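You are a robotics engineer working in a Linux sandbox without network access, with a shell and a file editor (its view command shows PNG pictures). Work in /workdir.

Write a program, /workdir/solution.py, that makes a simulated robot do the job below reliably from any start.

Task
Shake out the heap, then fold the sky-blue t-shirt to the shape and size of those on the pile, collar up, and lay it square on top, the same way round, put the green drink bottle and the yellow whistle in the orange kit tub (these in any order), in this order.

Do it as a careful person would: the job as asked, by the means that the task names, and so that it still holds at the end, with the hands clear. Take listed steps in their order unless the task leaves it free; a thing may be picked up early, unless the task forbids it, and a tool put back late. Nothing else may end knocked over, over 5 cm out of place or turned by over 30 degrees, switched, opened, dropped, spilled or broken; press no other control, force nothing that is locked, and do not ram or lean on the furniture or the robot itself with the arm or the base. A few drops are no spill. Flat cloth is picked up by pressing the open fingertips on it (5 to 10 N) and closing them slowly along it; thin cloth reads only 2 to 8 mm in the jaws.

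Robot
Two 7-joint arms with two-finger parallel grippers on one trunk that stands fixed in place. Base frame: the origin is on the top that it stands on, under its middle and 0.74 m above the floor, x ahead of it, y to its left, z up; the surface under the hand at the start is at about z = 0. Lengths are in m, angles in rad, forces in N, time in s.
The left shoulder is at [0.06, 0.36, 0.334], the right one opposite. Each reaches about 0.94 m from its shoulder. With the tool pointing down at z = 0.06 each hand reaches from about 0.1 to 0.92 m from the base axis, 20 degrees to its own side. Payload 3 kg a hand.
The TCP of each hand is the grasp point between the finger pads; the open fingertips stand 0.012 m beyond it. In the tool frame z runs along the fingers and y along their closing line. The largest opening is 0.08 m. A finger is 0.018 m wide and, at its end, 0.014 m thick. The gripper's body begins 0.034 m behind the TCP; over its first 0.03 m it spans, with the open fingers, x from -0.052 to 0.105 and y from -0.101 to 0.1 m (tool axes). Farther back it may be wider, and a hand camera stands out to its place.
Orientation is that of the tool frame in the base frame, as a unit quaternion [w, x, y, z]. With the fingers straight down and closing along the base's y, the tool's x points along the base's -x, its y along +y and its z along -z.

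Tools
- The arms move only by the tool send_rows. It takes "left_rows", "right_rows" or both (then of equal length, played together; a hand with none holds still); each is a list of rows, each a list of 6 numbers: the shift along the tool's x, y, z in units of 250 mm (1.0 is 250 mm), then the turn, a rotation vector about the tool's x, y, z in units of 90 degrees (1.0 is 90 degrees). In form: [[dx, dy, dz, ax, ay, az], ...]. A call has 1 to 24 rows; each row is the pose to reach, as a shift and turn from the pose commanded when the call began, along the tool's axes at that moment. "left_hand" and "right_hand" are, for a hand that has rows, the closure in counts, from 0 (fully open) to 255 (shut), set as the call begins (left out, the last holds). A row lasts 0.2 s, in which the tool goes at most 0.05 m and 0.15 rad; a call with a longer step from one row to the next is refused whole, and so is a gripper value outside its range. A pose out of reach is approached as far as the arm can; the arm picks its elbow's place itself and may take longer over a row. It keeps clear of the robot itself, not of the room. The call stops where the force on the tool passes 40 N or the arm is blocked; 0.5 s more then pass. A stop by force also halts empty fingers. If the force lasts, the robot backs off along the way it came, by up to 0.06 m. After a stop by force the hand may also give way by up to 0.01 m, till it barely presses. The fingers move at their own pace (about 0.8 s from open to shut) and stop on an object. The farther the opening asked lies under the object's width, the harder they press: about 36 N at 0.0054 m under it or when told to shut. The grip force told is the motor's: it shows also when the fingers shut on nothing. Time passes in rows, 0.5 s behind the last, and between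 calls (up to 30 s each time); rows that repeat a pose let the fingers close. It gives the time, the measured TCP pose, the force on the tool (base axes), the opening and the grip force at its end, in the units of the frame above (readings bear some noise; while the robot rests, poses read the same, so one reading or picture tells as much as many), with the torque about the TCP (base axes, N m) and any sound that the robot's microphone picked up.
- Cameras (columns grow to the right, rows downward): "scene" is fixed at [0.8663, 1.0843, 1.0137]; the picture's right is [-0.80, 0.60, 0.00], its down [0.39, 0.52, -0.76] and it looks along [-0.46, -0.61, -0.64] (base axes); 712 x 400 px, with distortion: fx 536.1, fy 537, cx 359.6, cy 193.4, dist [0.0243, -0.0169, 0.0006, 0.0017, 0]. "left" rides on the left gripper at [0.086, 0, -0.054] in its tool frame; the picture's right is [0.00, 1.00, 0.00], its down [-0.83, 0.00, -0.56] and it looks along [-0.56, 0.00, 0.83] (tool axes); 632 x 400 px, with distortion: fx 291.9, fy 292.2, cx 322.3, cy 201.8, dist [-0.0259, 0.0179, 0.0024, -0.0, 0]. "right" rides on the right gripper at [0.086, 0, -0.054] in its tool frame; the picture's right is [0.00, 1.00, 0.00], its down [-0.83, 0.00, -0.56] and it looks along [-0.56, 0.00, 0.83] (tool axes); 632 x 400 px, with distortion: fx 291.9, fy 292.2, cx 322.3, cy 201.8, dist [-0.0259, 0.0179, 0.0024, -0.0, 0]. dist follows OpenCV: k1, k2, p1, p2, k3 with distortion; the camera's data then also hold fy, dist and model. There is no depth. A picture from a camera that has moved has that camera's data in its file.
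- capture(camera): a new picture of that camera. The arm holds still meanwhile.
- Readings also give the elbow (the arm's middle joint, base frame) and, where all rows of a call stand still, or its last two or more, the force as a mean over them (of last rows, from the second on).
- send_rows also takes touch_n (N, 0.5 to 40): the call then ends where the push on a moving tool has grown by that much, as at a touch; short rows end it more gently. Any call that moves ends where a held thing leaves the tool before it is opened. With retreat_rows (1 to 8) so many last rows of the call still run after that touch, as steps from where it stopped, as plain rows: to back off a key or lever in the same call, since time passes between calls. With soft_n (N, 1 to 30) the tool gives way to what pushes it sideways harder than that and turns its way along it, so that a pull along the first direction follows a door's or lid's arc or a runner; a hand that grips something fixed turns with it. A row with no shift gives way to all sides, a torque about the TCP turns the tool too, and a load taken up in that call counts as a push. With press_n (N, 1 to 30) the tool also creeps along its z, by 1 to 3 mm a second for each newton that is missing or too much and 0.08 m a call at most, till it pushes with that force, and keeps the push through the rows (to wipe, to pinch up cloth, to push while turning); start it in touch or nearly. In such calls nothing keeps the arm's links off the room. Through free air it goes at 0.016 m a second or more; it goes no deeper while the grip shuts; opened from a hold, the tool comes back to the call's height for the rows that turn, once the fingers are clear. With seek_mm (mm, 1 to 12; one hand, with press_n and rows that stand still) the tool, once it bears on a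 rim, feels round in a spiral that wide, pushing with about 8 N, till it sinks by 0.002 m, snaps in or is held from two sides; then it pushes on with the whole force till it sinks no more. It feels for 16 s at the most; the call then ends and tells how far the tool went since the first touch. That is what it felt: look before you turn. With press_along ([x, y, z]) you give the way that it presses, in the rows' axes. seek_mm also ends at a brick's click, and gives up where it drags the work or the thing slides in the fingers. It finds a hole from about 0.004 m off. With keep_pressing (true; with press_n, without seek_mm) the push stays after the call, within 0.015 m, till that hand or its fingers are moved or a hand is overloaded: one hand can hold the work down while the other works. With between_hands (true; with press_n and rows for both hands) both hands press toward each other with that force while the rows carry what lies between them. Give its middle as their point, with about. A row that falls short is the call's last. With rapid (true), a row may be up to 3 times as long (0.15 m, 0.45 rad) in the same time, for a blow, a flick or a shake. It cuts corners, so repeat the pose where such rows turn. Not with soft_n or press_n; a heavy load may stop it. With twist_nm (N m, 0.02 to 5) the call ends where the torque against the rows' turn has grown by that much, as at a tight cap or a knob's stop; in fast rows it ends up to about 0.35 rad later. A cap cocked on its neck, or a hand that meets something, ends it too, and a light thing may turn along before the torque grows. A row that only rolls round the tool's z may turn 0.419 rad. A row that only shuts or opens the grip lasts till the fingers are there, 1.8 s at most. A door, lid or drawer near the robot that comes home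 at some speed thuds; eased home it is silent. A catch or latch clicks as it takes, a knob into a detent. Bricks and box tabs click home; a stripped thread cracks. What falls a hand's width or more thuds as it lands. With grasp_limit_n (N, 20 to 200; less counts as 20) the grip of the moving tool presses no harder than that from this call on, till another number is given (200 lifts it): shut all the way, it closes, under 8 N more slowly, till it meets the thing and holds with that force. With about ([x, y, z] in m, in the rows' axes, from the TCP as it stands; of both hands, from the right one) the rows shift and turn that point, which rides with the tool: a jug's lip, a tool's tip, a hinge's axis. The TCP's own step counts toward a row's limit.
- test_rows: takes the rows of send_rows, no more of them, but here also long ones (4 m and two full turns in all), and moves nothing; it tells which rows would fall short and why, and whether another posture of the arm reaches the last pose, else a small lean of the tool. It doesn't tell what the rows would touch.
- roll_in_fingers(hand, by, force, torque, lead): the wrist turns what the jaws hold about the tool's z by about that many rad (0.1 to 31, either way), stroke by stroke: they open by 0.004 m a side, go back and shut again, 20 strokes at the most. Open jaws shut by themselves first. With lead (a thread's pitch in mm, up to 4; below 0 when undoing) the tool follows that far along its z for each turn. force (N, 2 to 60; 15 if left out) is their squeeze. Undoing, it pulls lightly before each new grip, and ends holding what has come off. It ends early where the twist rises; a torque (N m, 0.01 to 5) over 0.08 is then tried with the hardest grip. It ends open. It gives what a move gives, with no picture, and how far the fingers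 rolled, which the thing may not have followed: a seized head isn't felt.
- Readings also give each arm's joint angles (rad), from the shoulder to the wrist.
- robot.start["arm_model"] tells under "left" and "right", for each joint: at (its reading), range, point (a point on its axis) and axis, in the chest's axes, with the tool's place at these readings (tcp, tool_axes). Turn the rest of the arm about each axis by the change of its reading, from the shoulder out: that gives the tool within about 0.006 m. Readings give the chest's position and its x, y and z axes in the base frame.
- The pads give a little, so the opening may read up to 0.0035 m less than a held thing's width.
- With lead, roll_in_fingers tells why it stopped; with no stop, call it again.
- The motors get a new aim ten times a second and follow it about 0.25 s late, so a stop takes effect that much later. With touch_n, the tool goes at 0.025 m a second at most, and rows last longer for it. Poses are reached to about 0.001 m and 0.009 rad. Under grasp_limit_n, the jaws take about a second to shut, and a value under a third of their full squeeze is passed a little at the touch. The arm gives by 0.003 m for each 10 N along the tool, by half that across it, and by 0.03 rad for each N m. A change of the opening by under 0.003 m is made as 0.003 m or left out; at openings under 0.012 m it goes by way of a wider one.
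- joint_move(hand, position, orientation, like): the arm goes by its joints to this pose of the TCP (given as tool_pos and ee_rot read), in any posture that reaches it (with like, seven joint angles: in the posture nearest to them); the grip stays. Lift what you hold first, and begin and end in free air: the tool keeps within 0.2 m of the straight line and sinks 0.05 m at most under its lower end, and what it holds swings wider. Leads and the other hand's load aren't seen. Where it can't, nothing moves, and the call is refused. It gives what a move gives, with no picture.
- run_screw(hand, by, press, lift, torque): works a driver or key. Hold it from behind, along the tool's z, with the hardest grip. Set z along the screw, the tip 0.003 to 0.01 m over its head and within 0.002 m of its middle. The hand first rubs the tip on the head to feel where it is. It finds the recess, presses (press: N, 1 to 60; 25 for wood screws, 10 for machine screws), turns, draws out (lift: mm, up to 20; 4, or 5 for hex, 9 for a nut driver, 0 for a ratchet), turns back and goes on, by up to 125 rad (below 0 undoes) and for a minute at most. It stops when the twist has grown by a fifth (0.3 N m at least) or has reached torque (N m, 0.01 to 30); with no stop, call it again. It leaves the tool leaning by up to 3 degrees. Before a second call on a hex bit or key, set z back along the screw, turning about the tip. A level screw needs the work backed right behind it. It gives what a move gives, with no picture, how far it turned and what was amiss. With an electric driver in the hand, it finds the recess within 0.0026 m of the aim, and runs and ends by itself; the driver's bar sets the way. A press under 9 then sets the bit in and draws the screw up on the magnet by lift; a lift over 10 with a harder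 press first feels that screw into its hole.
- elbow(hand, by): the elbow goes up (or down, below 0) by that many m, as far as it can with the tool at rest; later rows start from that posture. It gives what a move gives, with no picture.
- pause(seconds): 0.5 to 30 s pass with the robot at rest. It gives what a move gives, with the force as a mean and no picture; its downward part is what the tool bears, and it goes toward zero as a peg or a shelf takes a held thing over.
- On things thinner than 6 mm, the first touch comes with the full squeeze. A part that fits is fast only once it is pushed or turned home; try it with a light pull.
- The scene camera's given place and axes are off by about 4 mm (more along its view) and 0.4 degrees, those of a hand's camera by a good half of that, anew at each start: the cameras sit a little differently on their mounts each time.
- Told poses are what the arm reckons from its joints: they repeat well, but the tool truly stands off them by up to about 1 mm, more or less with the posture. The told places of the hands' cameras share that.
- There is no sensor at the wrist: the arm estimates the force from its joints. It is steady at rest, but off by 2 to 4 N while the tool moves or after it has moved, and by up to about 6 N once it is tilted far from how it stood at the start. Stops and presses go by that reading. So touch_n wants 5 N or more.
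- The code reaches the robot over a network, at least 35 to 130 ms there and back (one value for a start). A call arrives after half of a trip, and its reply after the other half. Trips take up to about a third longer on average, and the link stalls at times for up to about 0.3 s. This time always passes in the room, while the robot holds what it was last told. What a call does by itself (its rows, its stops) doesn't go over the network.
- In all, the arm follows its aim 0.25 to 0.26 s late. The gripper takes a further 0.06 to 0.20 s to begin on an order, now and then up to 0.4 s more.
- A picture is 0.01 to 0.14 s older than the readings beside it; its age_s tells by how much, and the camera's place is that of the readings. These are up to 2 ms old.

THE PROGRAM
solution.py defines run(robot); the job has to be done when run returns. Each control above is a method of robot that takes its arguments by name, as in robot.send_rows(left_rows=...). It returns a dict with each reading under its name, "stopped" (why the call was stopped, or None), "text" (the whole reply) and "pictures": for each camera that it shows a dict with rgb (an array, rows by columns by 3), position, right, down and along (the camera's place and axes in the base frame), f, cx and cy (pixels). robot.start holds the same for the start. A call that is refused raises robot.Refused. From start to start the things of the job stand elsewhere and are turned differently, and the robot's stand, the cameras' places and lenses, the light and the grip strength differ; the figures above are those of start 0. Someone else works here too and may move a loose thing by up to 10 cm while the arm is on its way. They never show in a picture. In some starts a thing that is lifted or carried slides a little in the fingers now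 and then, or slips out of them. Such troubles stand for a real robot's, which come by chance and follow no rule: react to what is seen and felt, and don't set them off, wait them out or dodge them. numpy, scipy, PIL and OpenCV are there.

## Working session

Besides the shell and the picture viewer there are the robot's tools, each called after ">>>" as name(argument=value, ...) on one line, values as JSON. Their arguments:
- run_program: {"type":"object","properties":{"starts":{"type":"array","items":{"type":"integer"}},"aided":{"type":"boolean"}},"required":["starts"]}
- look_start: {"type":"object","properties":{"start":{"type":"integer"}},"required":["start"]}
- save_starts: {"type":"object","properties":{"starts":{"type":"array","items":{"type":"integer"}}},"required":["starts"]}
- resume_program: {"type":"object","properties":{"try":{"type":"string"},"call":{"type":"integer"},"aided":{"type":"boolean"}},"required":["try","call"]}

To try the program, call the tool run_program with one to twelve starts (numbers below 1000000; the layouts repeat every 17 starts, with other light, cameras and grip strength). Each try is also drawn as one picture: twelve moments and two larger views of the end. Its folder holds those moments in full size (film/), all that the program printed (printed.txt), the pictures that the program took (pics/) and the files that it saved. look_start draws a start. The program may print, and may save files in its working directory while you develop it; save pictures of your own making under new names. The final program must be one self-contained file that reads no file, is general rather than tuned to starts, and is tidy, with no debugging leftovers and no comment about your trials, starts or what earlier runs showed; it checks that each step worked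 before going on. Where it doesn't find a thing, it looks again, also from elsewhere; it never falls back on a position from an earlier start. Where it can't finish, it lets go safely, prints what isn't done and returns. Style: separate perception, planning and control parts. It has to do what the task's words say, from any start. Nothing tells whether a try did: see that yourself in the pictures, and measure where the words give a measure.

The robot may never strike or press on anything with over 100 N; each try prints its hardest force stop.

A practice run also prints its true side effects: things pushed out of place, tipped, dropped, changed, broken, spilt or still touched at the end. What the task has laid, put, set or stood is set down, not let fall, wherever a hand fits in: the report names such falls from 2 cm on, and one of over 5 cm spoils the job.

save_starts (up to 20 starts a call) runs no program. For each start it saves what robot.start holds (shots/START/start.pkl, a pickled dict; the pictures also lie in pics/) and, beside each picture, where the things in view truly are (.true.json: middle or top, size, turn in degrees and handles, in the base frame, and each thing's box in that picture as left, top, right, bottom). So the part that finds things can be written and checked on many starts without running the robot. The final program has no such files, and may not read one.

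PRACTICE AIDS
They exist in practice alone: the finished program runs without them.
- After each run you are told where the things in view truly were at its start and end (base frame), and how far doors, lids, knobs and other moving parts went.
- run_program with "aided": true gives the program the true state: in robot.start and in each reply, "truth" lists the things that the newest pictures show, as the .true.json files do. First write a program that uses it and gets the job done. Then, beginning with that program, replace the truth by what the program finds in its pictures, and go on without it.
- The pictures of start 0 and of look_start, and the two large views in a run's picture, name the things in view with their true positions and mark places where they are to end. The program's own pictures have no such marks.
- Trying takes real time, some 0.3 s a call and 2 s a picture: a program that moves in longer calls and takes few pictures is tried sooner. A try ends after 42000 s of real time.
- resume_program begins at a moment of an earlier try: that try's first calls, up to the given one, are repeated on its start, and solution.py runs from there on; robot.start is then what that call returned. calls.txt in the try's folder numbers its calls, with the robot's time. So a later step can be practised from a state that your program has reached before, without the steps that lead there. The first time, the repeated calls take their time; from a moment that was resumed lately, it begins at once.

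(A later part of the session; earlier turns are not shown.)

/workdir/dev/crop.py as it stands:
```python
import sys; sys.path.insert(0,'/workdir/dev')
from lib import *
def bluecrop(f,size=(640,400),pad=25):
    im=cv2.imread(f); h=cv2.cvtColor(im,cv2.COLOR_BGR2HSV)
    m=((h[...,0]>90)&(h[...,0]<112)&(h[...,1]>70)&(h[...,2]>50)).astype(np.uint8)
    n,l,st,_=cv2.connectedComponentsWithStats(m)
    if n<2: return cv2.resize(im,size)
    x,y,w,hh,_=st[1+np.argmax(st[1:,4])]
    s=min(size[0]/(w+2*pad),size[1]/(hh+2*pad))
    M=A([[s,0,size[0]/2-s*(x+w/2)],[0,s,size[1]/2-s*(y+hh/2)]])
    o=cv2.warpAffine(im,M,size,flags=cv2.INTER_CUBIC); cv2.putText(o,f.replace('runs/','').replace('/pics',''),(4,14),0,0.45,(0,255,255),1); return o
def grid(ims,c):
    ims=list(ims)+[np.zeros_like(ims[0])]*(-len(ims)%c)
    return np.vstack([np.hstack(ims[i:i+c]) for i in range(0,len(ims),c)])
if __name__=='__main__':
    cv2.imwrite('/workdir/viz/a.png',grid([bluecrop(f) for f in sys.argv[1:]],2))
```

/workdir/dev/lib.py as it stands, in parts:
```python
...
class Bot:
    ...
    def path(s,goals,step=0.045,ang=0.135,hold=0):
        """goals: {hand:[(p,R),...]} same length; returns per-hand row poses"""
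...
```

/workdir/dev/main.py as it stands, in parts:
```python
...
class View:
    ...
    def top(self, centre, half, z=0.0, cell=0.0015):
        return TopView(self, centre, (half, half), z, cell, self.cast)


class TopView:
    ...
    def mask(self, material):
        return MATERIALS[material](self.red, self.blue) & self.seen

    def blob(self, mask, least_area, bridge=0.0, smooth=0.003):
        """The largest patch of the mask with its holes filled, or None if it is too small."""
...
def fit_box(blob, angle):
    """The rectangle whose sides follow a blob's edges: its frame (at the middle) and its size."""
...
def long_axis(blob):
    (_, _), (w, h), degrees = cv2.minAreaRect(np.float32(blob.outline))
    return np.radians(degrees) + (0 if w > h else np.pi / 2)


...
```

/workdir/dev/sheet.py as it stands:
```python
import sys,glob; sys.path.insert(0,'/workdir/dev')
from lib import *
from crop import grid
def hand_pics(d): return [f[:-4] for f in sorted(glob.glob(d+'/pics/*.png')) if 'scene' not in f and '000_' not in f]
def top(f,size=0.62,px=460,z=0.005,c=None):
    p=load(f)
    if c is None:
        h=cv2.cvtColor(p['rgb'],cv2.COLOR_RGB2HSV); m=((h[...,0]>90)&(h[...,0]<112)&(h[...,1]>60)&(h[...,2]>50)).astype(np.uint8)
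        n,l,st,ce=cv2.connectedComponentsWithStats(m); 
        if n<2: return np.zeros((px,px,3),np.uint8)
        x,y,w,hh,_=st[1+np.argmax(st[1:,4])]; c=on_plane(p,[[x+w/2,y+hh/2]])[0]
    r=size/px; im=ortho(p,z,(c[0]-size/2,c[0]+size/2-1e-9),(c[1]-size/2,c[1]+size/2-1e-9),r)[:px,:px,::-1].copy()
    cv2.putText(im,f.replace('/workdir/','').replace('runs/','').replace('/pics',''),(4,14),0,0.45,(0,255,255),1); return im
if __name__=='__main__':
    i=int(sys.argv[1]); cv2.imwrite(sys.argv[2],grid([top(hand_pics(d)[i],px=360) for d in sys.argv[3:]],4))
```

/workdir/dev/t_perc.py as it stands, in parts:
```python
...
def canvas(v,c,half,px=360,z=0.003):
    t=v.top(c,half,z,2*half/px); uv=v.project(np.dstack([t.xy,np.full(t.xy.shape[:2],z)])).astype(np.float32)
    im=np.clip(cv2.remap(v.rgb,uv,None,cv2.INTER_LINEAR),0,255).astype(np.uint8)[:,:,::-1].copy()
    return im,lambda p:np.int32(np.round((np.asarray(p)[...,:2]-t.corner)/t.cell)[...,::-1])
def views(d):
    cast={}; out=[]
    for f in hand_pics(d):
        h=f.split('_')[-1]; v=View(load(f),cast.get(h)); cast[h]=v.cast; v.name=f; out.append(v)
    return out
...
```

```bash
cd /workdir; for k in 0 15 2 9; do echo == $k; grep -v 'capture\|   h0' runs/008_start$k/log.txt | cut -c1-190 | head -42; done
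```

```text
== 0
[1] survey/travel t=1.6 real=5 L=[0.386 0.36  0.535] F=[-2 -1 -1] g=0.0799 R=[ 0.385 -0.3    0.536] F=[1 2 0] g=0.0799
[4] look/travel t=4.1 real=17 L=[0.371 0.459 0.33 ] F=[-4  1  0] g=0.0799 R=[0.319 0.017 0.315] F=[2 0 0] g=0.0799
[6] look/travel t=5.2 real=21 L=[0.371 0.46  0.33 ] F=[-3 -1  0] g=0.0799 R=[0.319 0.137 0.315] F=[ 1  0 -1] g=0.0799
  >> triangulate [ 0.243  0.09  -0.047]
[8] survey/travel t=7.7 real=31 L=[0.346 0.41  0.535] F=[-2  0  2] g=0.0799 R=[ 0.346 -0.249  0.536] F=[3 2 1] g=0.0799
[11] look/travel t=11.3 real=45 L=[0.37 0.46 0.33] F=[-2  1  2] g=0.0799 R=[0.278 0.205 0.315] F=[ 2 -4 -2] g=0.0799
[13] look/travel t=12.2 real=50 L=[0.37 0.46 0.33] F=[-3  0  1] g=0.0799 R=[0.271 0.207 0.315] F=[ 3  1 -2] g=0.0799
      ['right hand out of reach, approached as far as the arm can: row 1 (row 1: the arm would meet the other arm; short by 0.051 m and 0.0 rad)']
[14] look/travel t=13.0 real=53 R=[0.271 0.207 0.315] F=[ 3  1 -2] g=0.0799
      ['right hand out of reach, approached as far as the arm can: row 1 (row 1: the arm would meet the other arm; short by 0.056 m and 0.0 rad)']
[15] look/travel t=13.8 real=56 L=[0.37 0.46 0.33] F=[-3  0  0] g=0.0799
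[16] look/travel t=14.6 real=59 R=[0.268 0.208 0.315] F=[ 2 -1  0] g=0.0799
      ['right hand out of reach, approached as far as the arm can: row 1 (row 1: the arm would meet the other arm; short by 0.053 m and 0.0 rad)']
[17] look/travel t=15.4 real=62 L=[0.37 0.46 0.33] F=[-3  0  0] g=0.0799
TROUBLE the hands cannot get to where they are needed
[18] look/travel t=18.4 real=72 L=[0.115 0.667 0.366] F=[-1 -2  0] g=0.0799 R=[ 0.371 -0.461  0.329] F=[-1  1  1] g=0.0799
  >> pile Box(frame=Frame(origin=array([0.101, 0.563]), angle=np.float64(-3.1078676107179772)), size=array([0.185, 0.222]))
[20] look/travel t=21.2 real=83 L=[0.462 0.661 0.366] F=[-2  1  1] g=0.0799 R=[ 0.37  -0.461  0.329] F=[ 0 -2 -1] g=0.0799
[22] pack/survey/travel t=23.1 real=90 L=[0.386 0.359 0.535] F=[-2  1  1] g=0.0799 R=[ 0.387 -0.301  0.534] F=[0 0 0] g=0.0799
[25] look/travel t=26.0 real=103 L=[ 0.152 -0.157  0.343] F=[-4  0  0] g=0.0799 R=[ 0.37  -0.46   0.328] F=[ 2 -2 -1] g=0.0799
      ['left hand out of reach, approached as far as the arm can: row 7 (row 7: the arm would meet the other arm; short by 0.028 m and 0.07 rad)']
[26] look/travel t=27.5 real=108 L=[ 0.15  -0.159  0.342] F=[-2 -1  0] g=0.0799
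      ['left hand out of reach, approached as far as the arm can: row 1 (row 1: the arm would meet the other arm; short by 0.027 m and 0.07 rad)']
[27] look/travel t=28.4 real=112 R=[ 0.37  -0.461  0.331] F=[ 0  0 -1] g=0.0799
[28] look/travel t=29.1 real=114 L=[ 0.15  -0.159  0.342] F=[-2 -1  0] g=0.0799
      ['left hand out of reach, approached as far as the arm can: row 1 (row 1: the arm would meet the other arm; short by 0.026 m and 0.07 rad)']
[29] look/travel t=29.9 real=117 R=[ 0.37 -0.46  0.33] F=[ 0  0 -1] g=0.0799
TROUBLE the hands cannot get to where they are needed
[30] travel t=32.7 real=125 L=[0.372 0.46  0.33 ] F=[-1 -2  0] g=0.0799 R=[ 0.37  -0.461  0.33 ] F=[ 0 -1  1] g=0.0799
== 15
[1] survey/travel t=1.7 real=6 L=[0.386 0.36  0.536] F=[ 0 -3 -2] g=0.0799 R=[ 0.387 -0.3    0.536] F=[0 0 0] g=0.0799
[4] look/travel t=4.8 real=20 L=[ 0.183 -0.17   0.327] F=[ 0 -2  0] g=0.0799 R=[ 0.37  -0.459  0.331] F=[ 1  1 -1] g=0.0799
      ['left hand out of reach, approached as far as the arm can: row 7 (row 7: the arm would meet the other arm; short by 0.031 m and 0.07 rad)']
[5] look/travel t=6.3 real=24 L=[ 0.181 -0.174  0.326] F=[ 0 -2  0] g=0.0799
      ['left hand out of reach, approached as far as the arm can: row 1 (row 1: the arm would meet the other arm; short by 0.03 m and 0.052 rad)']
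[6] look/travel t=7.9 real=30 R=[ 0.37  -0.461  0.33 ] F=[0 0 0] g=0.0799
[7] look/travel t=8.6 real=33 L=[ 0.181 -0.174  0.325] F=[ 0 -2  0] g=0.0799
      ['left hand out of reach, approached as far as the arm can: row 1 (row 1: the arm would meet the other arm; short by 0.029 m and 0.052 rad)']
[8] look/travel t=9.5 real=36 R=[ 0.37  -0.461  0.329] F=[0 0 0] g=0.0799
TROUBLE the hands cannot get to where they are needed
[9] look/travel t=11.4 real=44 L=[0.143 0.293 0.348] F=[ 2  0 -3] g=0.0799 R=[ 0.37 -0.46  0.33] F=[ 1  0 -1] g=0.0799
      ["left hand out of reach, approached as far as the arm can: row 5 (row 5: the arm would meet the robot's body; short by 0.007 m and 0.017 rad)"]
[10] look/travel t=12.2 real=47 L=[0.143 0.293 0.348] F=[ 2 -1 -3] g=0.0799
      ["left hand out of reach, approached as far as the arm can: row 1 (row 1: the arm would meet the robot's body; short by 0.078 m and 0.244 rad)"]
[11] look/travel/_repose t=14.2 real=53 L=[0.108 0.679 0.365] F=[ 0 -1 -3] g=0.0799 joint_move
[12] look/travel t=15.0 real=55 L=[0.109 0.679 0.366] F=[ 0 -1 -3] g=0.0799
[13] look/travel t=15.8 real=58 R=[ 0.369 -0.46   0.33 ] F=[ 2 -1 -1] g=0.0799
  >> pile Box(frame=Frame(origin=array([0.053, 0.577]), angle=np.float64(-3.086290690296755)), size=array([0.18 , 0.217]))
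[15] look/travel t=17.4 real=64 L=[0.399 0.647 0.364] F=[ 0 -2 -3] g=0.0799 R=[ 0.369 -0.46   0.33 ] F=[ 1 -1 -1] g=0.0799
[17] pack/survey/travel t=18.9 real=70 L=[0.388 0.359 0.533] F=[ 1 -2 -3] g=0.0799 R=[ 0.386 -0.3    0.536] F=[ 1  0 -1] g=0.0799
[20] look/travel t=21.4 real=81 L=[ 0.14  -0.165  0.357] F=[2 1 0] g=0.0799 R=[ 0.37 -0.46  0.33] F=[ 0 -1 -1] g=0.0799
      ['left hand out of reach, approached as far as the arm can: row 8 (row 8: the arm would meet the other arm; short by 0.086 m and 0.192 rad)']
[21] look/travel t=22.2 real=83 L=[ 0.141 -0.165  0.357] F=[2 1 1] g=0.0799
      ['left hand out of reach, approached as far as the arm can: row 1 (row 1: the arm would meet the other arm; short by 0.086 m and 0.192 rad)']
[22] look/travel t=23.0 real=86 R=[ 0.37 -0.46  0.33] F=[ 0  0 -1] g=0.0799
[23] look/travel t=23.8 real=89 L=[ 0.141 -0.165  0.357] F=[2 1 1] g=0.0799
      ['left hand out of reach, approached as far as the arm can: row 1 (row 1: the arm would meet the other arm; short by 0.086 m and 0.192 rad)']
[24] look/travel t=24.6 real=92 R=[ 0.37 -0.46  0.33] F=[ 0  0 -1] g=0.0799
TROUBLE the hands cannot get to where they are needed
[25] travel t=26.9 real=98 L=[0.369 0.46  0.327] F=[ 1  1 -1] g=0.0799 R=[ 0.37 -0.46  0.33] F=[ 2  0 -2] g=0.0799
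== 2
[1] survey/travel t=1.5 real=6 L=[0.386 0.36  0.536] F=[1 0 0] g=0.0801 R=[ 0.386 -0.3    0.535] F=[0 1 0] g=0.0801
[4] look/travel t=3.3 real=15 L=[0.551 0.125 0.315] F=[0 0 0] g=0.0801 R=[ 0.37 -0.46  0.33] F=[-1  0  0] g=0.0801
[6] look/travel t=4.3 real=20 L=[0.551 0.247 0.316] F=[ 0  0 -1] g=0.0801 R=[ 0.37 -0.46  0.33] F=[0 2 0] g=0.0801
  >> triangulate None
[8] survey/travel t=6.6 real=29 L=[0.346 0.41  0.535] F=[ 2  0 -1] g=0.0801 R=[ 0.346 -0.25   0.535] F=[0 1 1] g=0.0801
[11] look/travel t=8.2 real=38 L=[0.518 0.169 0.315] F=[2 1 0] g=0.0801 R=[ 0.369 -0.461  0.33 ] F=[1 2 2] g=0.0801
[13] look/travel t=9.3 real=43 L=[0.518 0.29  0.315] F=[ 2 -1  0] g=0.0801 R=[ 0.37 -0.46  0.33] F=[-1  1  1] g=0.0801
  >> triangulate None
[15] survey/travel t=10.8 real=48 L=[0.426 0.31  0.535] F=[ 2  0 -1] g=0.0801 R=[ 0.426 -0.35   0.534] F=[ 2  2 -1] g=0.0801
[18] survey/travel t=12.6 real=56 L=[0.387 0.359 0.535] F=[ 0 -1  0] g=0.0801 R=[ 0.387 -0.3    0.535] F=[2 2 0] g=0.0801
[21] look/travel t=14.9 real=66 L=[0.551 0.126 0.316] F=[0 0 0] g=0.0801 R=[ 0.37 -0.46  0.33] F=[2 2 1] g=0.0801
[23] look/travel t=16.7 real=72 L=[0.552 0.245 0.314] F=[1 1 1] g=0.0801 R=[ 0.37  -0.461  0.33 ] F=[1 1 0] g=0.0801
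  >> triangulate None
[25] survey/travel t=19.0 real=80 L=[0.348 0.41  0.536] F=[ 0 -2  0] g=0.0801 R=[ 0.346 -0.251  0.535] F=[2 1 2] g=0.0801
[28] look/travel t=21.3 real=90 L=[0.519 0.169 0.315] F=[ 0 -1  1] g=0.0801 R=[ 0.371 -0.459  0.33 ] F=[-1  1  2] g=0.0801
[30] look/travel t=23.1 real=97 L=[0.519 0.288 0.315] F=[ 1 -1  0] g=0.0801 R=[ 0.369 -0.46   0.33 ] F=[0 1 0] g=0.0801
  >> triangulate None
[32] survey/travel t=24.5 real=102 L=[0.426 0.309 0.535] F=[0 1 0] g=0.0801 R=[ 0.426 -0.349  0.535] F=[1 1 1] g=0.0801
TROUBLE the bottle cannot be found
[35] look/travel t=26.8 real=111 L=[0.37 0.46 0.33] F=[ 0 -2  0] g=0.0801 R=[ 0.558 -0.49   0.365] F=[1 3 0] g=0.0801
  >> pile Box(frame=Frame(origin=array([ 0.466, -0.478]), angle=np.float64(0.11507667130376564)), size=array([0.182, 0.221]))
[37] look/travel t=29.2 real=120 L=[0.37  0.461 0.33 ] F=[ 0 -2  0] g=0.0801 R=[ 0.602 -0.089  0.365] F=[0 1 0] g=0.0801
[39] pack/survey/travel t=31.4 real=127 L=[0.386 0.36  0.535] F=[-1  0  0] g=0.0801 R=[ 0.387 -0.3    0.535] F=[ 2  2 -2] g=0.0801
[42] look/travel t=33.1 real=136 L=[0.678 0.244 0.336] F=[1 1 1] g=0.0801 R=[ 0.37  -0.459  0.33 ] F=[0 0 2] g=0.0801
[44] survey/travel t=35.0 real=144 L=[0.346 0.41  0.535] F=[1 0 0] g=0.0801 R=[ 0.346 -0.25   0.535] F=[2 2 3] g=0.0801
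[47] look/travel t=37.3 real=153 L=[0.62  0.317 0.337] F=[ 1 -1 -2] g=0.0801 R=[ 0.37 -0.46  0.33] F=[1 0 1] g=0.0801
[49] survey/travel t=39.3 real=160 L=[0.427 0.31  0.535] F=[ 1 -1  0] g=0.0801 R=[ 0.426 -0.349  0.535] F=[2 3 0] g=0.0801
[52] look/travel t=41.1 real=168 L=[0.715 0.198 0.335] F=[ 1 -1  0] g=0.0801 R=[ 0.371 -0.46   0.33 ] F=[0 1 1] g=0.0801
[54] survey/travel t=43.5 real=176 L=[0.387 0.36  0.535] F=[1 1 0] g=0.0801 R=[ 0.386 -0.301  0.536] F=[0 1 1] g=0.0801
[57] look/travel t=45.9 real=186 L=[0.679 0.244 0.335] F=[2 1 0] g=0.0801 R=[ 0.37  -0.459  0.33 ] F=[-1  0  0] g=0.0801
[59] survey/travel t=48.4 real=196 L=[0.347 0.409 0.535] F=[ 0 -1  0] g=0.0801 R=[ 0.346 -0.251  0.536] F=[0 1 1] g=0.0801
[62] look/travel t=50.8 real=205 L=[0.621 0.314 0.336] F=[ 1  0 -1] g=0.0801 R=[ 0.371 -0.46   0.33 ] F=[1 1 1] g=0.0801
[64] survey/travel t=52.2 real=210 L=[0.425 0.311 0.537] F=[ 1 -2  0] g=0.0801 R=[ 0.426 -0.35   0.535] F=[1 2 0] g=0.0801
[67] look/travel t=53.7 real=217 L=[0.714 0.199 0.338] F=[ 1 -1  0] g=0.0801 R=[ 0.371 -0.46   0.33 ] F=[1 1 2] g=0.0801
TROUBLE the tub cannot be found
[69] travel t=56.4 real=226 L=[0.37  0.46  0.331] F=[ 1 -1  1] g=0.0801 R=[ 0.37  -0.461  0.33 ] F=[0 2 1] g=0.0801
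== 9
[1] survey/travel t=1.4 real=5 L=[0.386 0.36  0.536] F=[ 1  2 -1] g=0.0801 R=[ 0.386 -0.3    0.535] F=[0 0 0] g=0.0801
[4] look/travel t=4.0 real=17 L=[0.614 0.126 0.317] F=[ 1  0 -1] g=0.0801 R=[ 0.37 -0.46  0.33] F=[ 0 -1  0] g=0.0801
[6] look/travel t=5.2 real=22 L=[0.614 0.246 0.318] F=[ 1  0 -2] g=0.0801 R=[ 0.37  -0.46   0.331] F=[ 0 -1  1] g=0.0801
  >> triangulate [0.522 0.191 0.036]
  >> item Item(point=array([0.523, 0.175]), angle=np.float64(4.793548764333199), standing=False)
  >> plan_parking [0.215 0.7  ]
  >> plan_transfer [[ 0.523  0.175  0.032 -1.49   0.   ]
 [ 0.215  0.7    0.032  0.785  0.   ]]
[8] park_bottle/_transfer/travel t=8.0 real=32 L=[0.523 0.176 0.123] F=[1 4 0] g=0.0801 R=[ 0.37 -0.46  0.33] F=[0 0 1] g=0.0801
[10] park_bottle/_transfer t=9.0 real=37 L=[0.524 0.176 0.067] F=[1 2 0] g=0.0801
[11] park_bottle/_transfer/feel_down t=11.2 real=43 L=[0.524 0.175 0.03 ] F=[0 2 0] g=0.0801
[12] park_bottle/_transfer/squeeze t=13.2 real=53 L=[0.524 0.176 0.03 ] F=[-1  2  0] g=0.0517
[13] park_bottle/_transfer t=18.2 real=79 L=[0.215 0.701 0.075] F=[0 2 0] g=0.0 STOP=stopped in row 22 (left hand): the held thing left the tool; the commanded pose is now the measured one
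[14] park_bottle/_transfer/squeeze t=20.4 real=85 L=[0.215 0.701 0.075] F=[0 2 0] g=0.0796
[15] park_bottle/_transfer t=21.4 real=88 L=[0.215 0.701 0.146] F=[ 1  2 -1] g=0.0796
[16] park_bottle/survey/travel t=23.4 real=94 L=[0.387 0.36  0.536] F=[-1  2 -1] g=0.0796 R=[ 0.386 -0.3    0.536] F=[-3 -1  0] g=0.0801
[19] look/travel t=25.1 real=102 L=[0.303 0.628 0.315] F=[ 1  1 -1] g=0.0796 R=[ 0.37 -0.46  0.33] F=[-2  0  0] g=0.0801
[21] look/travel t=26.9 real=109 L=[0.303 0.747 0.315] F=[ 0  1 -1] g=0.0796 R=[ 0.37  -0.46   0.331] F=[-2 -1  1] g=0.0801
  >> triangulate [0.221 0.677 0.035]
  >> item Item(point=array([0.231, 0.685]), angle=np.float64(0.7133579812468698), standing=False)
  >> plan_parking [0.215 0.7  ]
  >> plan_transfer [[0.231 0.685 0.032 0.713 0.   ]
 [0.215 0.7   0.032 0.785 0.   ]]
[23] park_bottle/_transfer/travel t=29.3 real=117 L=[0.231 0.685 0.121] F=[0 0 0] g=0.0796 R=[ 0.37  -0.46   0.331] F=[-2  0  1] g=0.0801
[25] park_bottle/_transfer t=30.4 real=122 L=[0.231 0.685 0.067] F=[0 2 1] g=0.0796
[26] park_bottle/_transfer/feel_down t=32.5 real=129 L=[0.23  0.685 0.029] F=[0 0 1] g=0.0796
[27] park_bottle/_transfer/squeeze t=34.5 real=138 L=[0.23  0.685 0.03 ] F=[-1  0  1] g=0.0517
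[28] park_bottle/_transfer t=36.1 real=147 L=[0.214 0.7   0.042] F=[ 1  1 -1] g=0.0517
[29] park_bottle/_transfer/feel_down t=37.6 real=155 L=[0.215 0.7   0.029] F=[ 0  2 -2] g=0.0517 STOP=stopped in row 5 (left hand): the force on the tool changed by as much as was asked; the
[30] park_bottle/_transfer/squeeze t=39.0 real=161 L=[0.215 0.7   0.029] F=[0 1 0] g=0.0638
[31] park_bottle/_transfer t=40.1 real=165 L=[0.214 0.7   0.099] F=[1 2 0] g=0.0638
[32] park_bottle/survey/travel t=42.3 real=174 L=[0.384 0.36  0.536] F=[1 2 0] g=0.0797 R=[ 0.386 -0.3    0.536] F=[-1  0  0] g=0.0801
[35] look/travel t=44.1 real=181 L=[0.368 0.46  0.331] F=[0 1 1] g=0.0797 R=[ 0.696 -0.336  0.367] F=[-2  2  1] g=0.0801
  >> pile Box(frame=Frame(origin=array([ 0.598, -0.335]), angle=np.float64(0.08432296291216534)), size=array([0.176, 0.212]))
[37] look/travel t=45.7 real=189 L=[0.368 0.459 0.331] F=[0 2 0] g=0.0797 R=[ 0.4   -0.458  0.366] F=[0 0 1] g=0.0801
[39] pack/survey/travel t=47.0 real=195 L=[0.383 0.359 0.536] F=[ 0  2 -2] g=0.0797 R=[ 0.386 -0.3    0.536] F=[ 0 -1  1] g=0.0801
[42] look/travel t=48.7 real=202 L=[0.664 0.358 0.337] F=[-1  1  0] g=0.0797 R=[ 0.369 -0.46   0.331] F=[0 0 2] g=0.0801
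  >> tub Tub(frame=Frame(origin=array([0.566, 0.359]), angle=np.float64(1.568940051645268)))
[44] look/travel t=50.6 real=209 L=[0.51  0.397 0.315] F=[ 1  2 -1] g=0.0797 R=[ 0.37  -0.461  0.33 ] F=[0 0 0] g=0.0801
[46] look/travel t=52.5 real=216 L=[0.51  0.517 0.317] F=[ 1  1 -1] g=0.0797 R=[ 0.37  -0.461  0.33 ] F=[1 0 0] g=0.0801
  >> triangulate [0.423 0.458 0.01 ]
  >> item Item(point=array([0.429, 0.458]), angle=-3.0265688935233093, standing=False)
```

```bash
cd /workdir; python3 - <<'E'
import sys,glob; sys.path.insert(0,'dev')
import cv2
from crop import grid
from sheet import hand_pics
ims=[]
for k,idx in ((2,(2,3)),(0,(2,3)),(13,(2,3)),(9,(2,3)),(12,(2,3)),(10,(2,3))):
    P=hand_pics(f'runs/008_start{k}')
    for i in idx:
        im=cv2.imread(P[i]+'.png'); cv2.putText(im,P[i][9:],(4,14),0,0.5,(0,255,255),1); ims.append(im)
cv2.imwrite('viz/a.png',grid(ims,3))
E
for k in 1 4 9 10 11 12 13 14 16; do echo == $k; grep '>>\|TROUBLE\|STOP\|Error' runs/008_start$k/log.txt | cut -c1-150 | head -24; done
```

```text
== 1
  >> triangulate [0.471 0.236 0.034]
  >> item Item(point=array([0.474, 0.221]), angle=np.float64(4.8594404429895075), standing=False)
  >> plan_parking [0.215 0.745]
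  >> plan_transfer [[ 0.474  0.221  0.032 -1.424  0.   ]
[15] park_bottle/_transfer/feel_down t=22.2 real=102 L=[0.215 0.745 0.029] F=[ 0 -2 -1] g=0.0517 STOP=stopped in row 5 (left hand): the force on the t
  >> pile Box(frame=Frame(origin=array([ 0.57 , -0.308]), angle=np.float64(0.22578129141314873)), size=array([0.179, 0.215]))
TROUBLE the tub cannot be found
== 4
  >> triangulate [0.477 0.111 0.041]
  >> item Item(point=array([0.478, 0.095]), angle=np.float64(4.82563704891485), standing=False)
  >> plan_parking [0.215 0.655]
  >> plan_transfer [[ 0.478  0.095  0.032 -1.458  0.   ]
[14] park_bottle/_transfer/feel_down t=21.1 real=95 L=[0.215 0.655 0.03 ] F=[ 0  0 -2] g=0.051 STOP=stopped in row 4 (left hand): the force on the too
  >> pile Box(frame=Frame(origin=array([ 0.589, -0.44 ]), angle=np.float64(0.11246817085632532)), size=array([0.178, 0.214]))
TROUBLE the tub cannot be found
== 9
  >> triangulate [0.522 0.191 0.036]
  >> item Item(point=array([0.523, 0.175]), angle=np.float64(4.793548764333199), standing=False)
  >> plan_parking [0.215 0.7  ]
  >> plan_transfer [[ 0.523  0.175  0.032 -1.49   0.   ]
[13] park_bottle/_transfer t=18.2 real=79 L=[0.215 0.701 0.075] F=[0 2 0] g=0.0 STOP=stopped in row 22 (left hand): the held thing left the tool; the 
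  >> triangulate [0.221 0.677 0.035]
  >> item Item(point=array([0.231, 0.685]), angle=np.float64(0.7133579812468698), standing=False)
  >> plan_parking [0.215 0.7  ]
  >> plan_transfer [[0.231 0.685 0.032 0.713 0.   ]
[29] park_bottle/_transfer/feel_down t=37.6 real=155 L=[0.215 0.7   0.029] F=[ 0  2 -2] g=0.0517 STOP=stopped in row 5 (left hand): the force on the t
  >> pile Box(frame=Frame(origin=array([ 0.598, -0.335]), angle=np.float64(0.08432296291216534)), size=array([0.176, 0.212]))
  >> tub Tub(frame=Frame(origin=array([0.566, 0.359]), angle=np.float64(1.568940051645268)))
  >> triangulate [0.423 0.458 0.01 ]
  >> item Item(point=array([0.429, 0.458]), angle=-3.0265688935233093, standing=False)
  >> plan_transfer [[ 0.429  0.458  0.012  0.115  0.   ]
[51] pack/_transfer/feel_down t=57.1 real=234 L=[0.429 0.458 0.02 ] F=[0 2 0] g=0.0547 STOP=stopped in row 8 (left hand): the force on the tool change
[55] pack/_transfer/feel_down t=65.5 real=273 L=[0.591 0.401 0.04 ] F=[0 1 0] g=0.0223 STOP=stopped in row 4 (left hand): the force on the tool change
TROUBLE the tub cannot be found
== 10
  >> triangulate None
  >> triangulate None
TROUBLE the bottle cannot be found
  >> pile Box(frame=Frame(origin=array([ 0.541, -0.454]), angle=np.float64(0.06336899347574043)), size=array([0.179, 0.215]))
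  >> tub Tub(frame=Frame(origin=array([0.531, 0.26 ]), angle=np.float64(1.5192807618441009)))
  >> triangulate [0.431 0.358 0.009]
  >> item Item(point=array([0.436, 0.356]), angle=2.7381237323579386, standing=False)
  >> plan_transfer [[ 0.436  0.356  0.012 -0.403  0.   ]
[53] pack/_transfer/feel_down t=36.6 real=155 L=[0.436 0.356 0.02 ] F=[ 0 -3  0] g=0.0551 STOP=stopped in row 8 (left hand): the force on the tool pas
[57] pack/_transfer/feel_down t=44.1 real=193 L=[0.557 0.301 0.039] F=[ 0 -2  1] g=0.0224 STOP=stopped in row 4 (left hand): the force on the tool cha
  >> tub Tub(frame=Frame(origin=array([0.541, 0.268]), angle=np.float64(1.5076593723333378)))
  >> triangulate [0.563 0.307 0.037]
  >> item Item(point=array([0.562, 0.301]), angle=1.6662372858969805, standing=False)
  >> tub Tub(frame=Frame(origin=array([0.542, 0.271]), angle=np.float64(1.5102965322729922)))
  >> triangulate None
  >> triangulate None
TROUBLE the bottle cannot be found
== 11
  >> triangulate None
  >> triangulate None
  >> triangulate None
  >> triangulate None
TROUBLE the bottle cannot be found
  >> pile Box(frame=Frame(origin=array([ 0.552, -0.373]), angle=np.float64(0.08296586366318914)), size=array([0.181, 0.217]))
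TROUBLE the tub cannot be found
== 12
  >> triangulate None
  >> triangulate None
  >> triangulate None
  >> triangulate None
  >> triangulate None
  >> triangulate None
TROUBLE the bottle cannot be found
  >> pile Box(frame=Frame(origin=array([ 0.561, -0.483]), angle=np.float64(0.468248453759494)), size=array([0.182, 0.22 ]))
  >> tub Tub(frame=Frame(origin=array([0.564, 0.265]), angle=np.float64(1.5748073675298055)))
  >> triangulate [0.417 0.35  0.005]
  >> item Item(point=array([0.423, 0.355]), angle=-2.3438554276034522, standing=False)
  >> plan_transfer [[ 0.423  0.355  0.012  0.798  0.   ]
[69] pack/_transfer/feel_down t=65.3 real=251 L=[0.422 0.355 0.02 ] F=[1 2 0] g=0.0549 STOP=stopped in row 8 (left hand): the force on the tool change
[73] pack/_transfer/feel_down t=74.7 real=293 L=[0.588 0.307 0.037] F=[1 1 3] g=0.0225 STOP=stopped in row 4 (left hand): the force on the tool change
  >> tub Tub(frame=Frame(origin=array([0.574, 0.269]), angle=np.float64(1.5625648620953392)))
  >> triangulate None
  >> triangulate None
TROUBLE the whistle cannot be found
== 13
  >> triangulate None
  >> triangulate None
TROUBLE the bottle cannot be found
  >> pile Box(frame=Frame(origin=array([ 0.566, -0.376]), angle=np.float64(0.2507412255639174)), size=array([0.179, 0.216]))
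TROUBLE the tub cannot be found
== 14
  >> triangulate None
  >> triangulate None
  >> triangulate None
  >> triangulate None
TROUBLE the bottle cannot be found
  >> pile Box(frame=Frame(origin=array([ 0.578, -0.347]), angle=np.float64(0.2641810532837785)), size=array([0.182, 0.219]))
TROUBLE the tub cannot be found
== 16
  >> triangulate None
  >> triangulate None
  >> triangulate None
  >> triangulate None
TROUBLE the bottle cannot be found
  >> pile Box(frame=Frame(origin=array([ 0.507, -0.395]), angle=np.float64(-0.19409065129334024)), size=array([0.18 , 0.218]))
TROUBLE the tub cannot be found
```

View /workdir/viz/a.png

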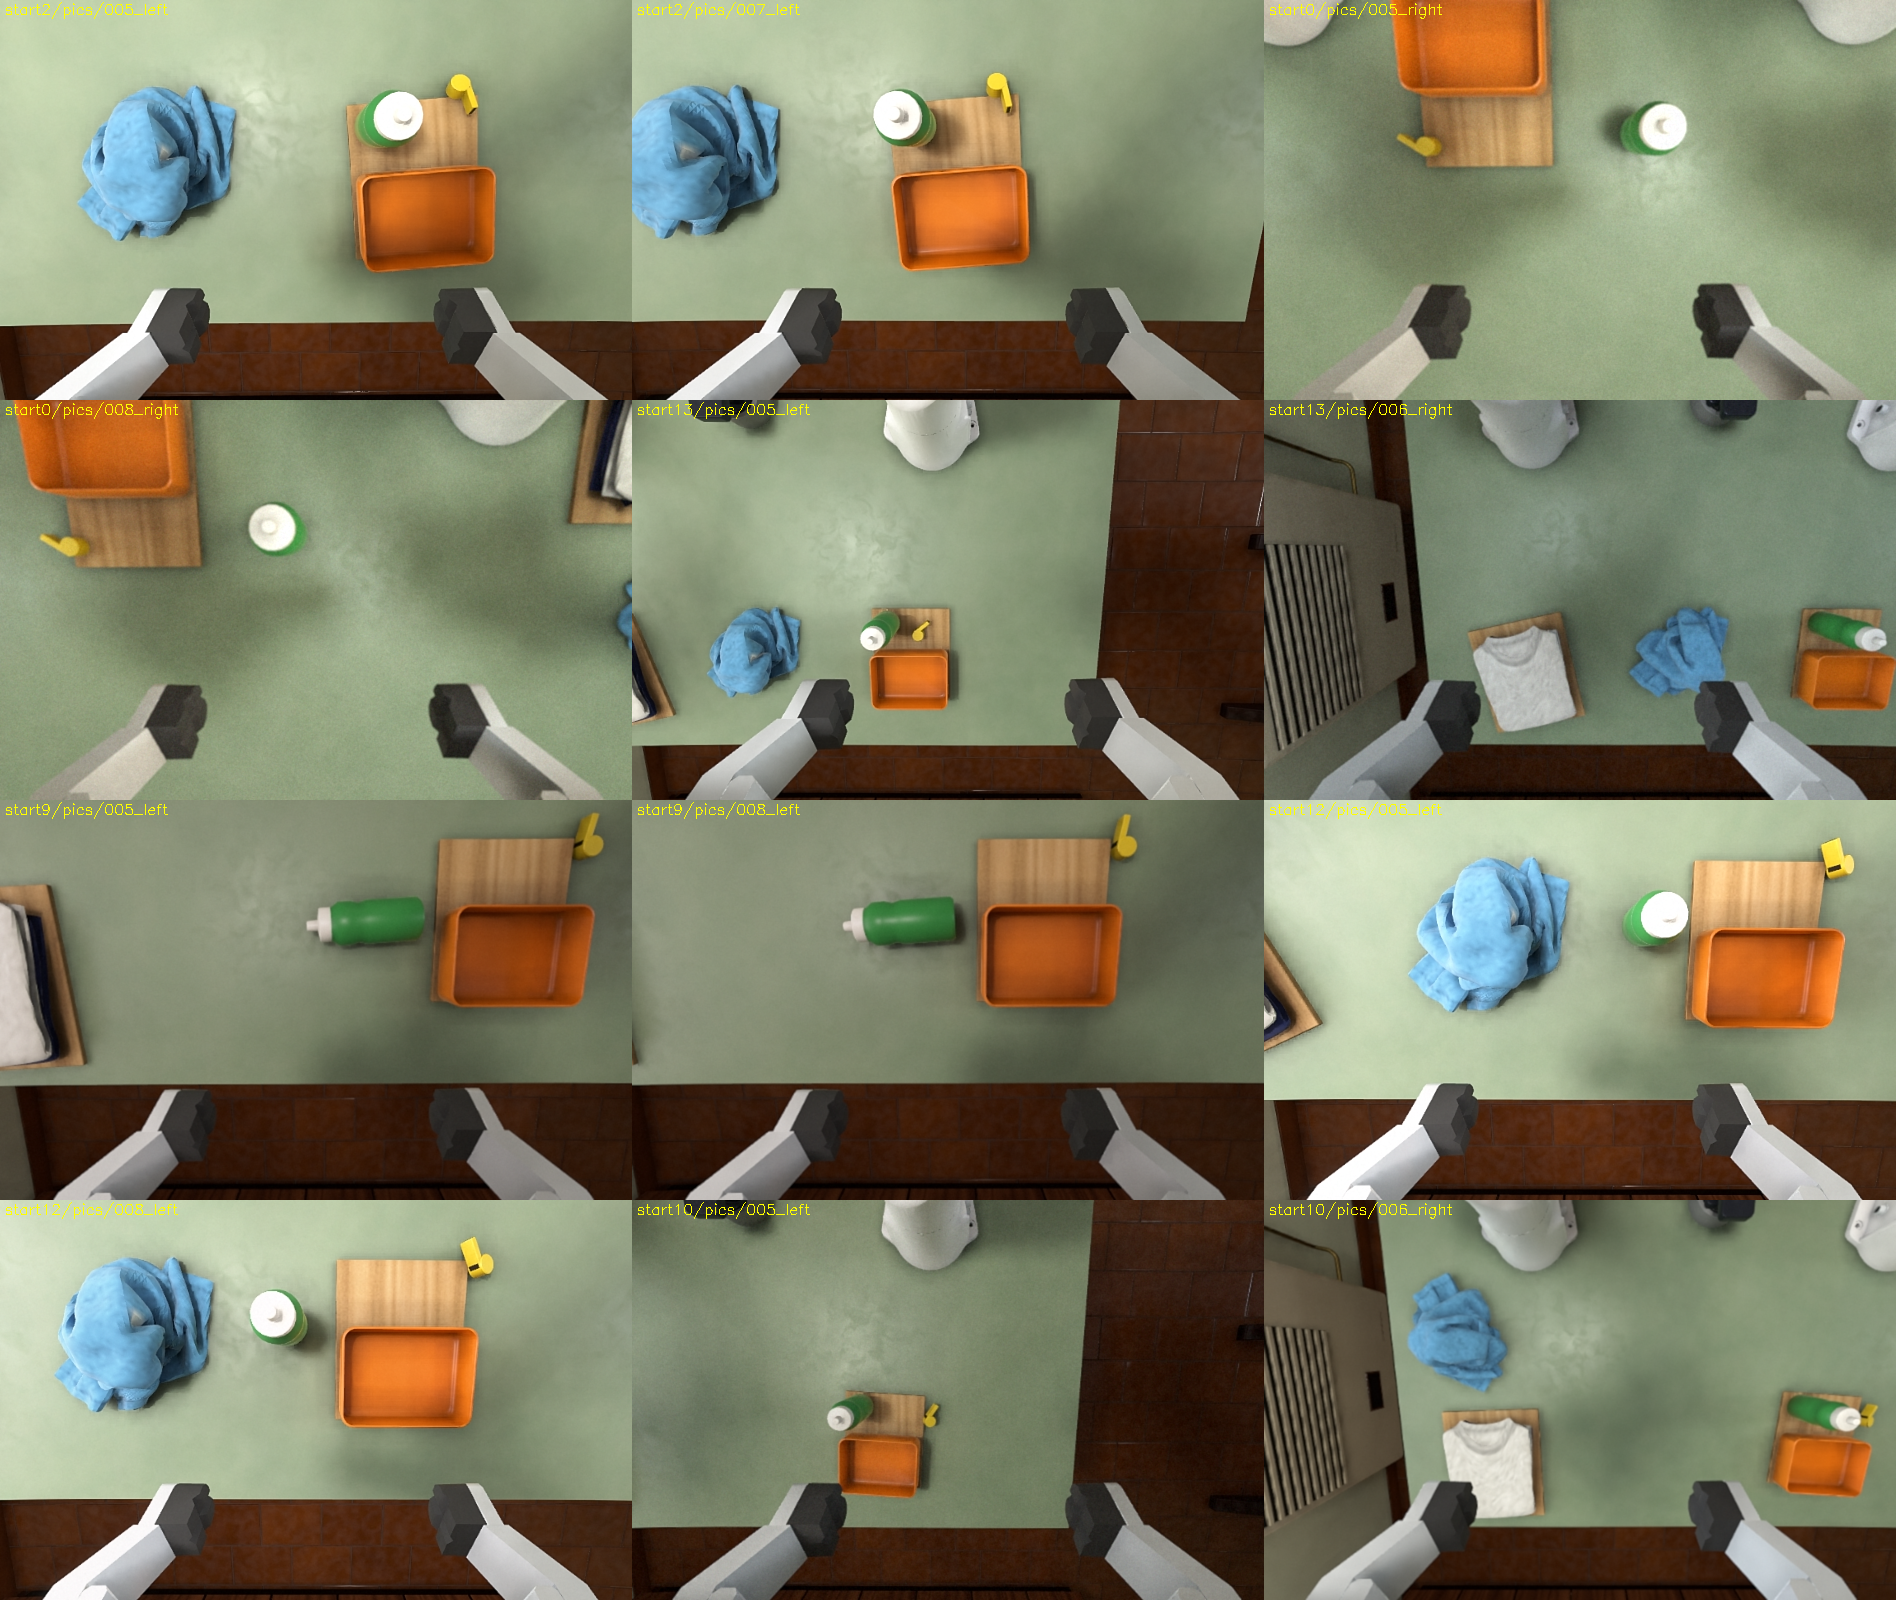

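```bash
cd /workdir; python3 - <<'E'
import sys,glob; sys.path.insert(0,'dev')
from t_perc import *
import pickle
ims=[]
V=views('runs/008_start9'); v=V[3]
im,px=canvas(v,(0.52,0.175),0.09,450,0.027)
for t in np.arange(-0.08,0.081,0.01): cv2.line(im,px([0.52-0.05,0.175+t]),px([0.52-0.04,0.175+t]),(0,0,255),1); cv2.line(im,px([0.52+t,0.175-0.09]),px([0.52+t,0.175-0.085]),(0,0,255),1)
ims.append(im)
def masks(v,c,half,z):
    im,px=canvas(v,c,half,450,z); t=v.top(c,half,z,2*half/450); o=im.copy()
    for m,col in (('orange',(0,0,255)),('green',(0,255,0)),('white',(255,0,255)),('yellow',(0,255,255))): o[t.mask(m)]=col
    o[~t.seen]//=2
    return [im,o]
for k,i,c,z in ((2,2,(0.52,0.24),0.056),(13,-1,(0.56,0.31),0.056),(16,2,(0.52,0.3),0.056),(1,-1,(0.56,0.41),0.056),(11,2,(0.47,0.3),0.056)):
    V=views(f'runs/008_start{k}'); v=V[i if i>0 else -1]; ims+=masks(v,c,0.17,z)
    t=v.top(c,0.24,0.056); b=t.blob(t.mask('orange'),0.008,bridge=0.012,smooth=0.006)
    print(k,v.name,b and (b.whole,b.area,fit_box(b,long_axis(b))))
cv2.imwrite('viz/a.png',grid(ims+[ims[0]*0],4))
E
```

```text
2 runs/008_start2/pics/005_left (False, 0.01809675, (Frame(origin=array([0.57457912, 0.25362734]), angle=np.float64(1.6713193509108724)), array([0.11326126, 0.16045275])))
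13 runs/008_start13/pics/067_left None
16 runs/008_start16/pics/005_left (False, 0.01732725, (Frame(origin=array([0.57938043, 0.31635859]), angle=np.float64(1.5544657677436877)), array([0.11935802, 0.15614243])))
1 runs/008_start1/pics/063_left None
11 runs/008_start11/pics/005_left (True, 0.02043, (Frame(origin=array([0.51736592, 0.3605315 ]), angle=np.float64(1.546082054976889)), array([0.11711069, 0.17448   ])))
```

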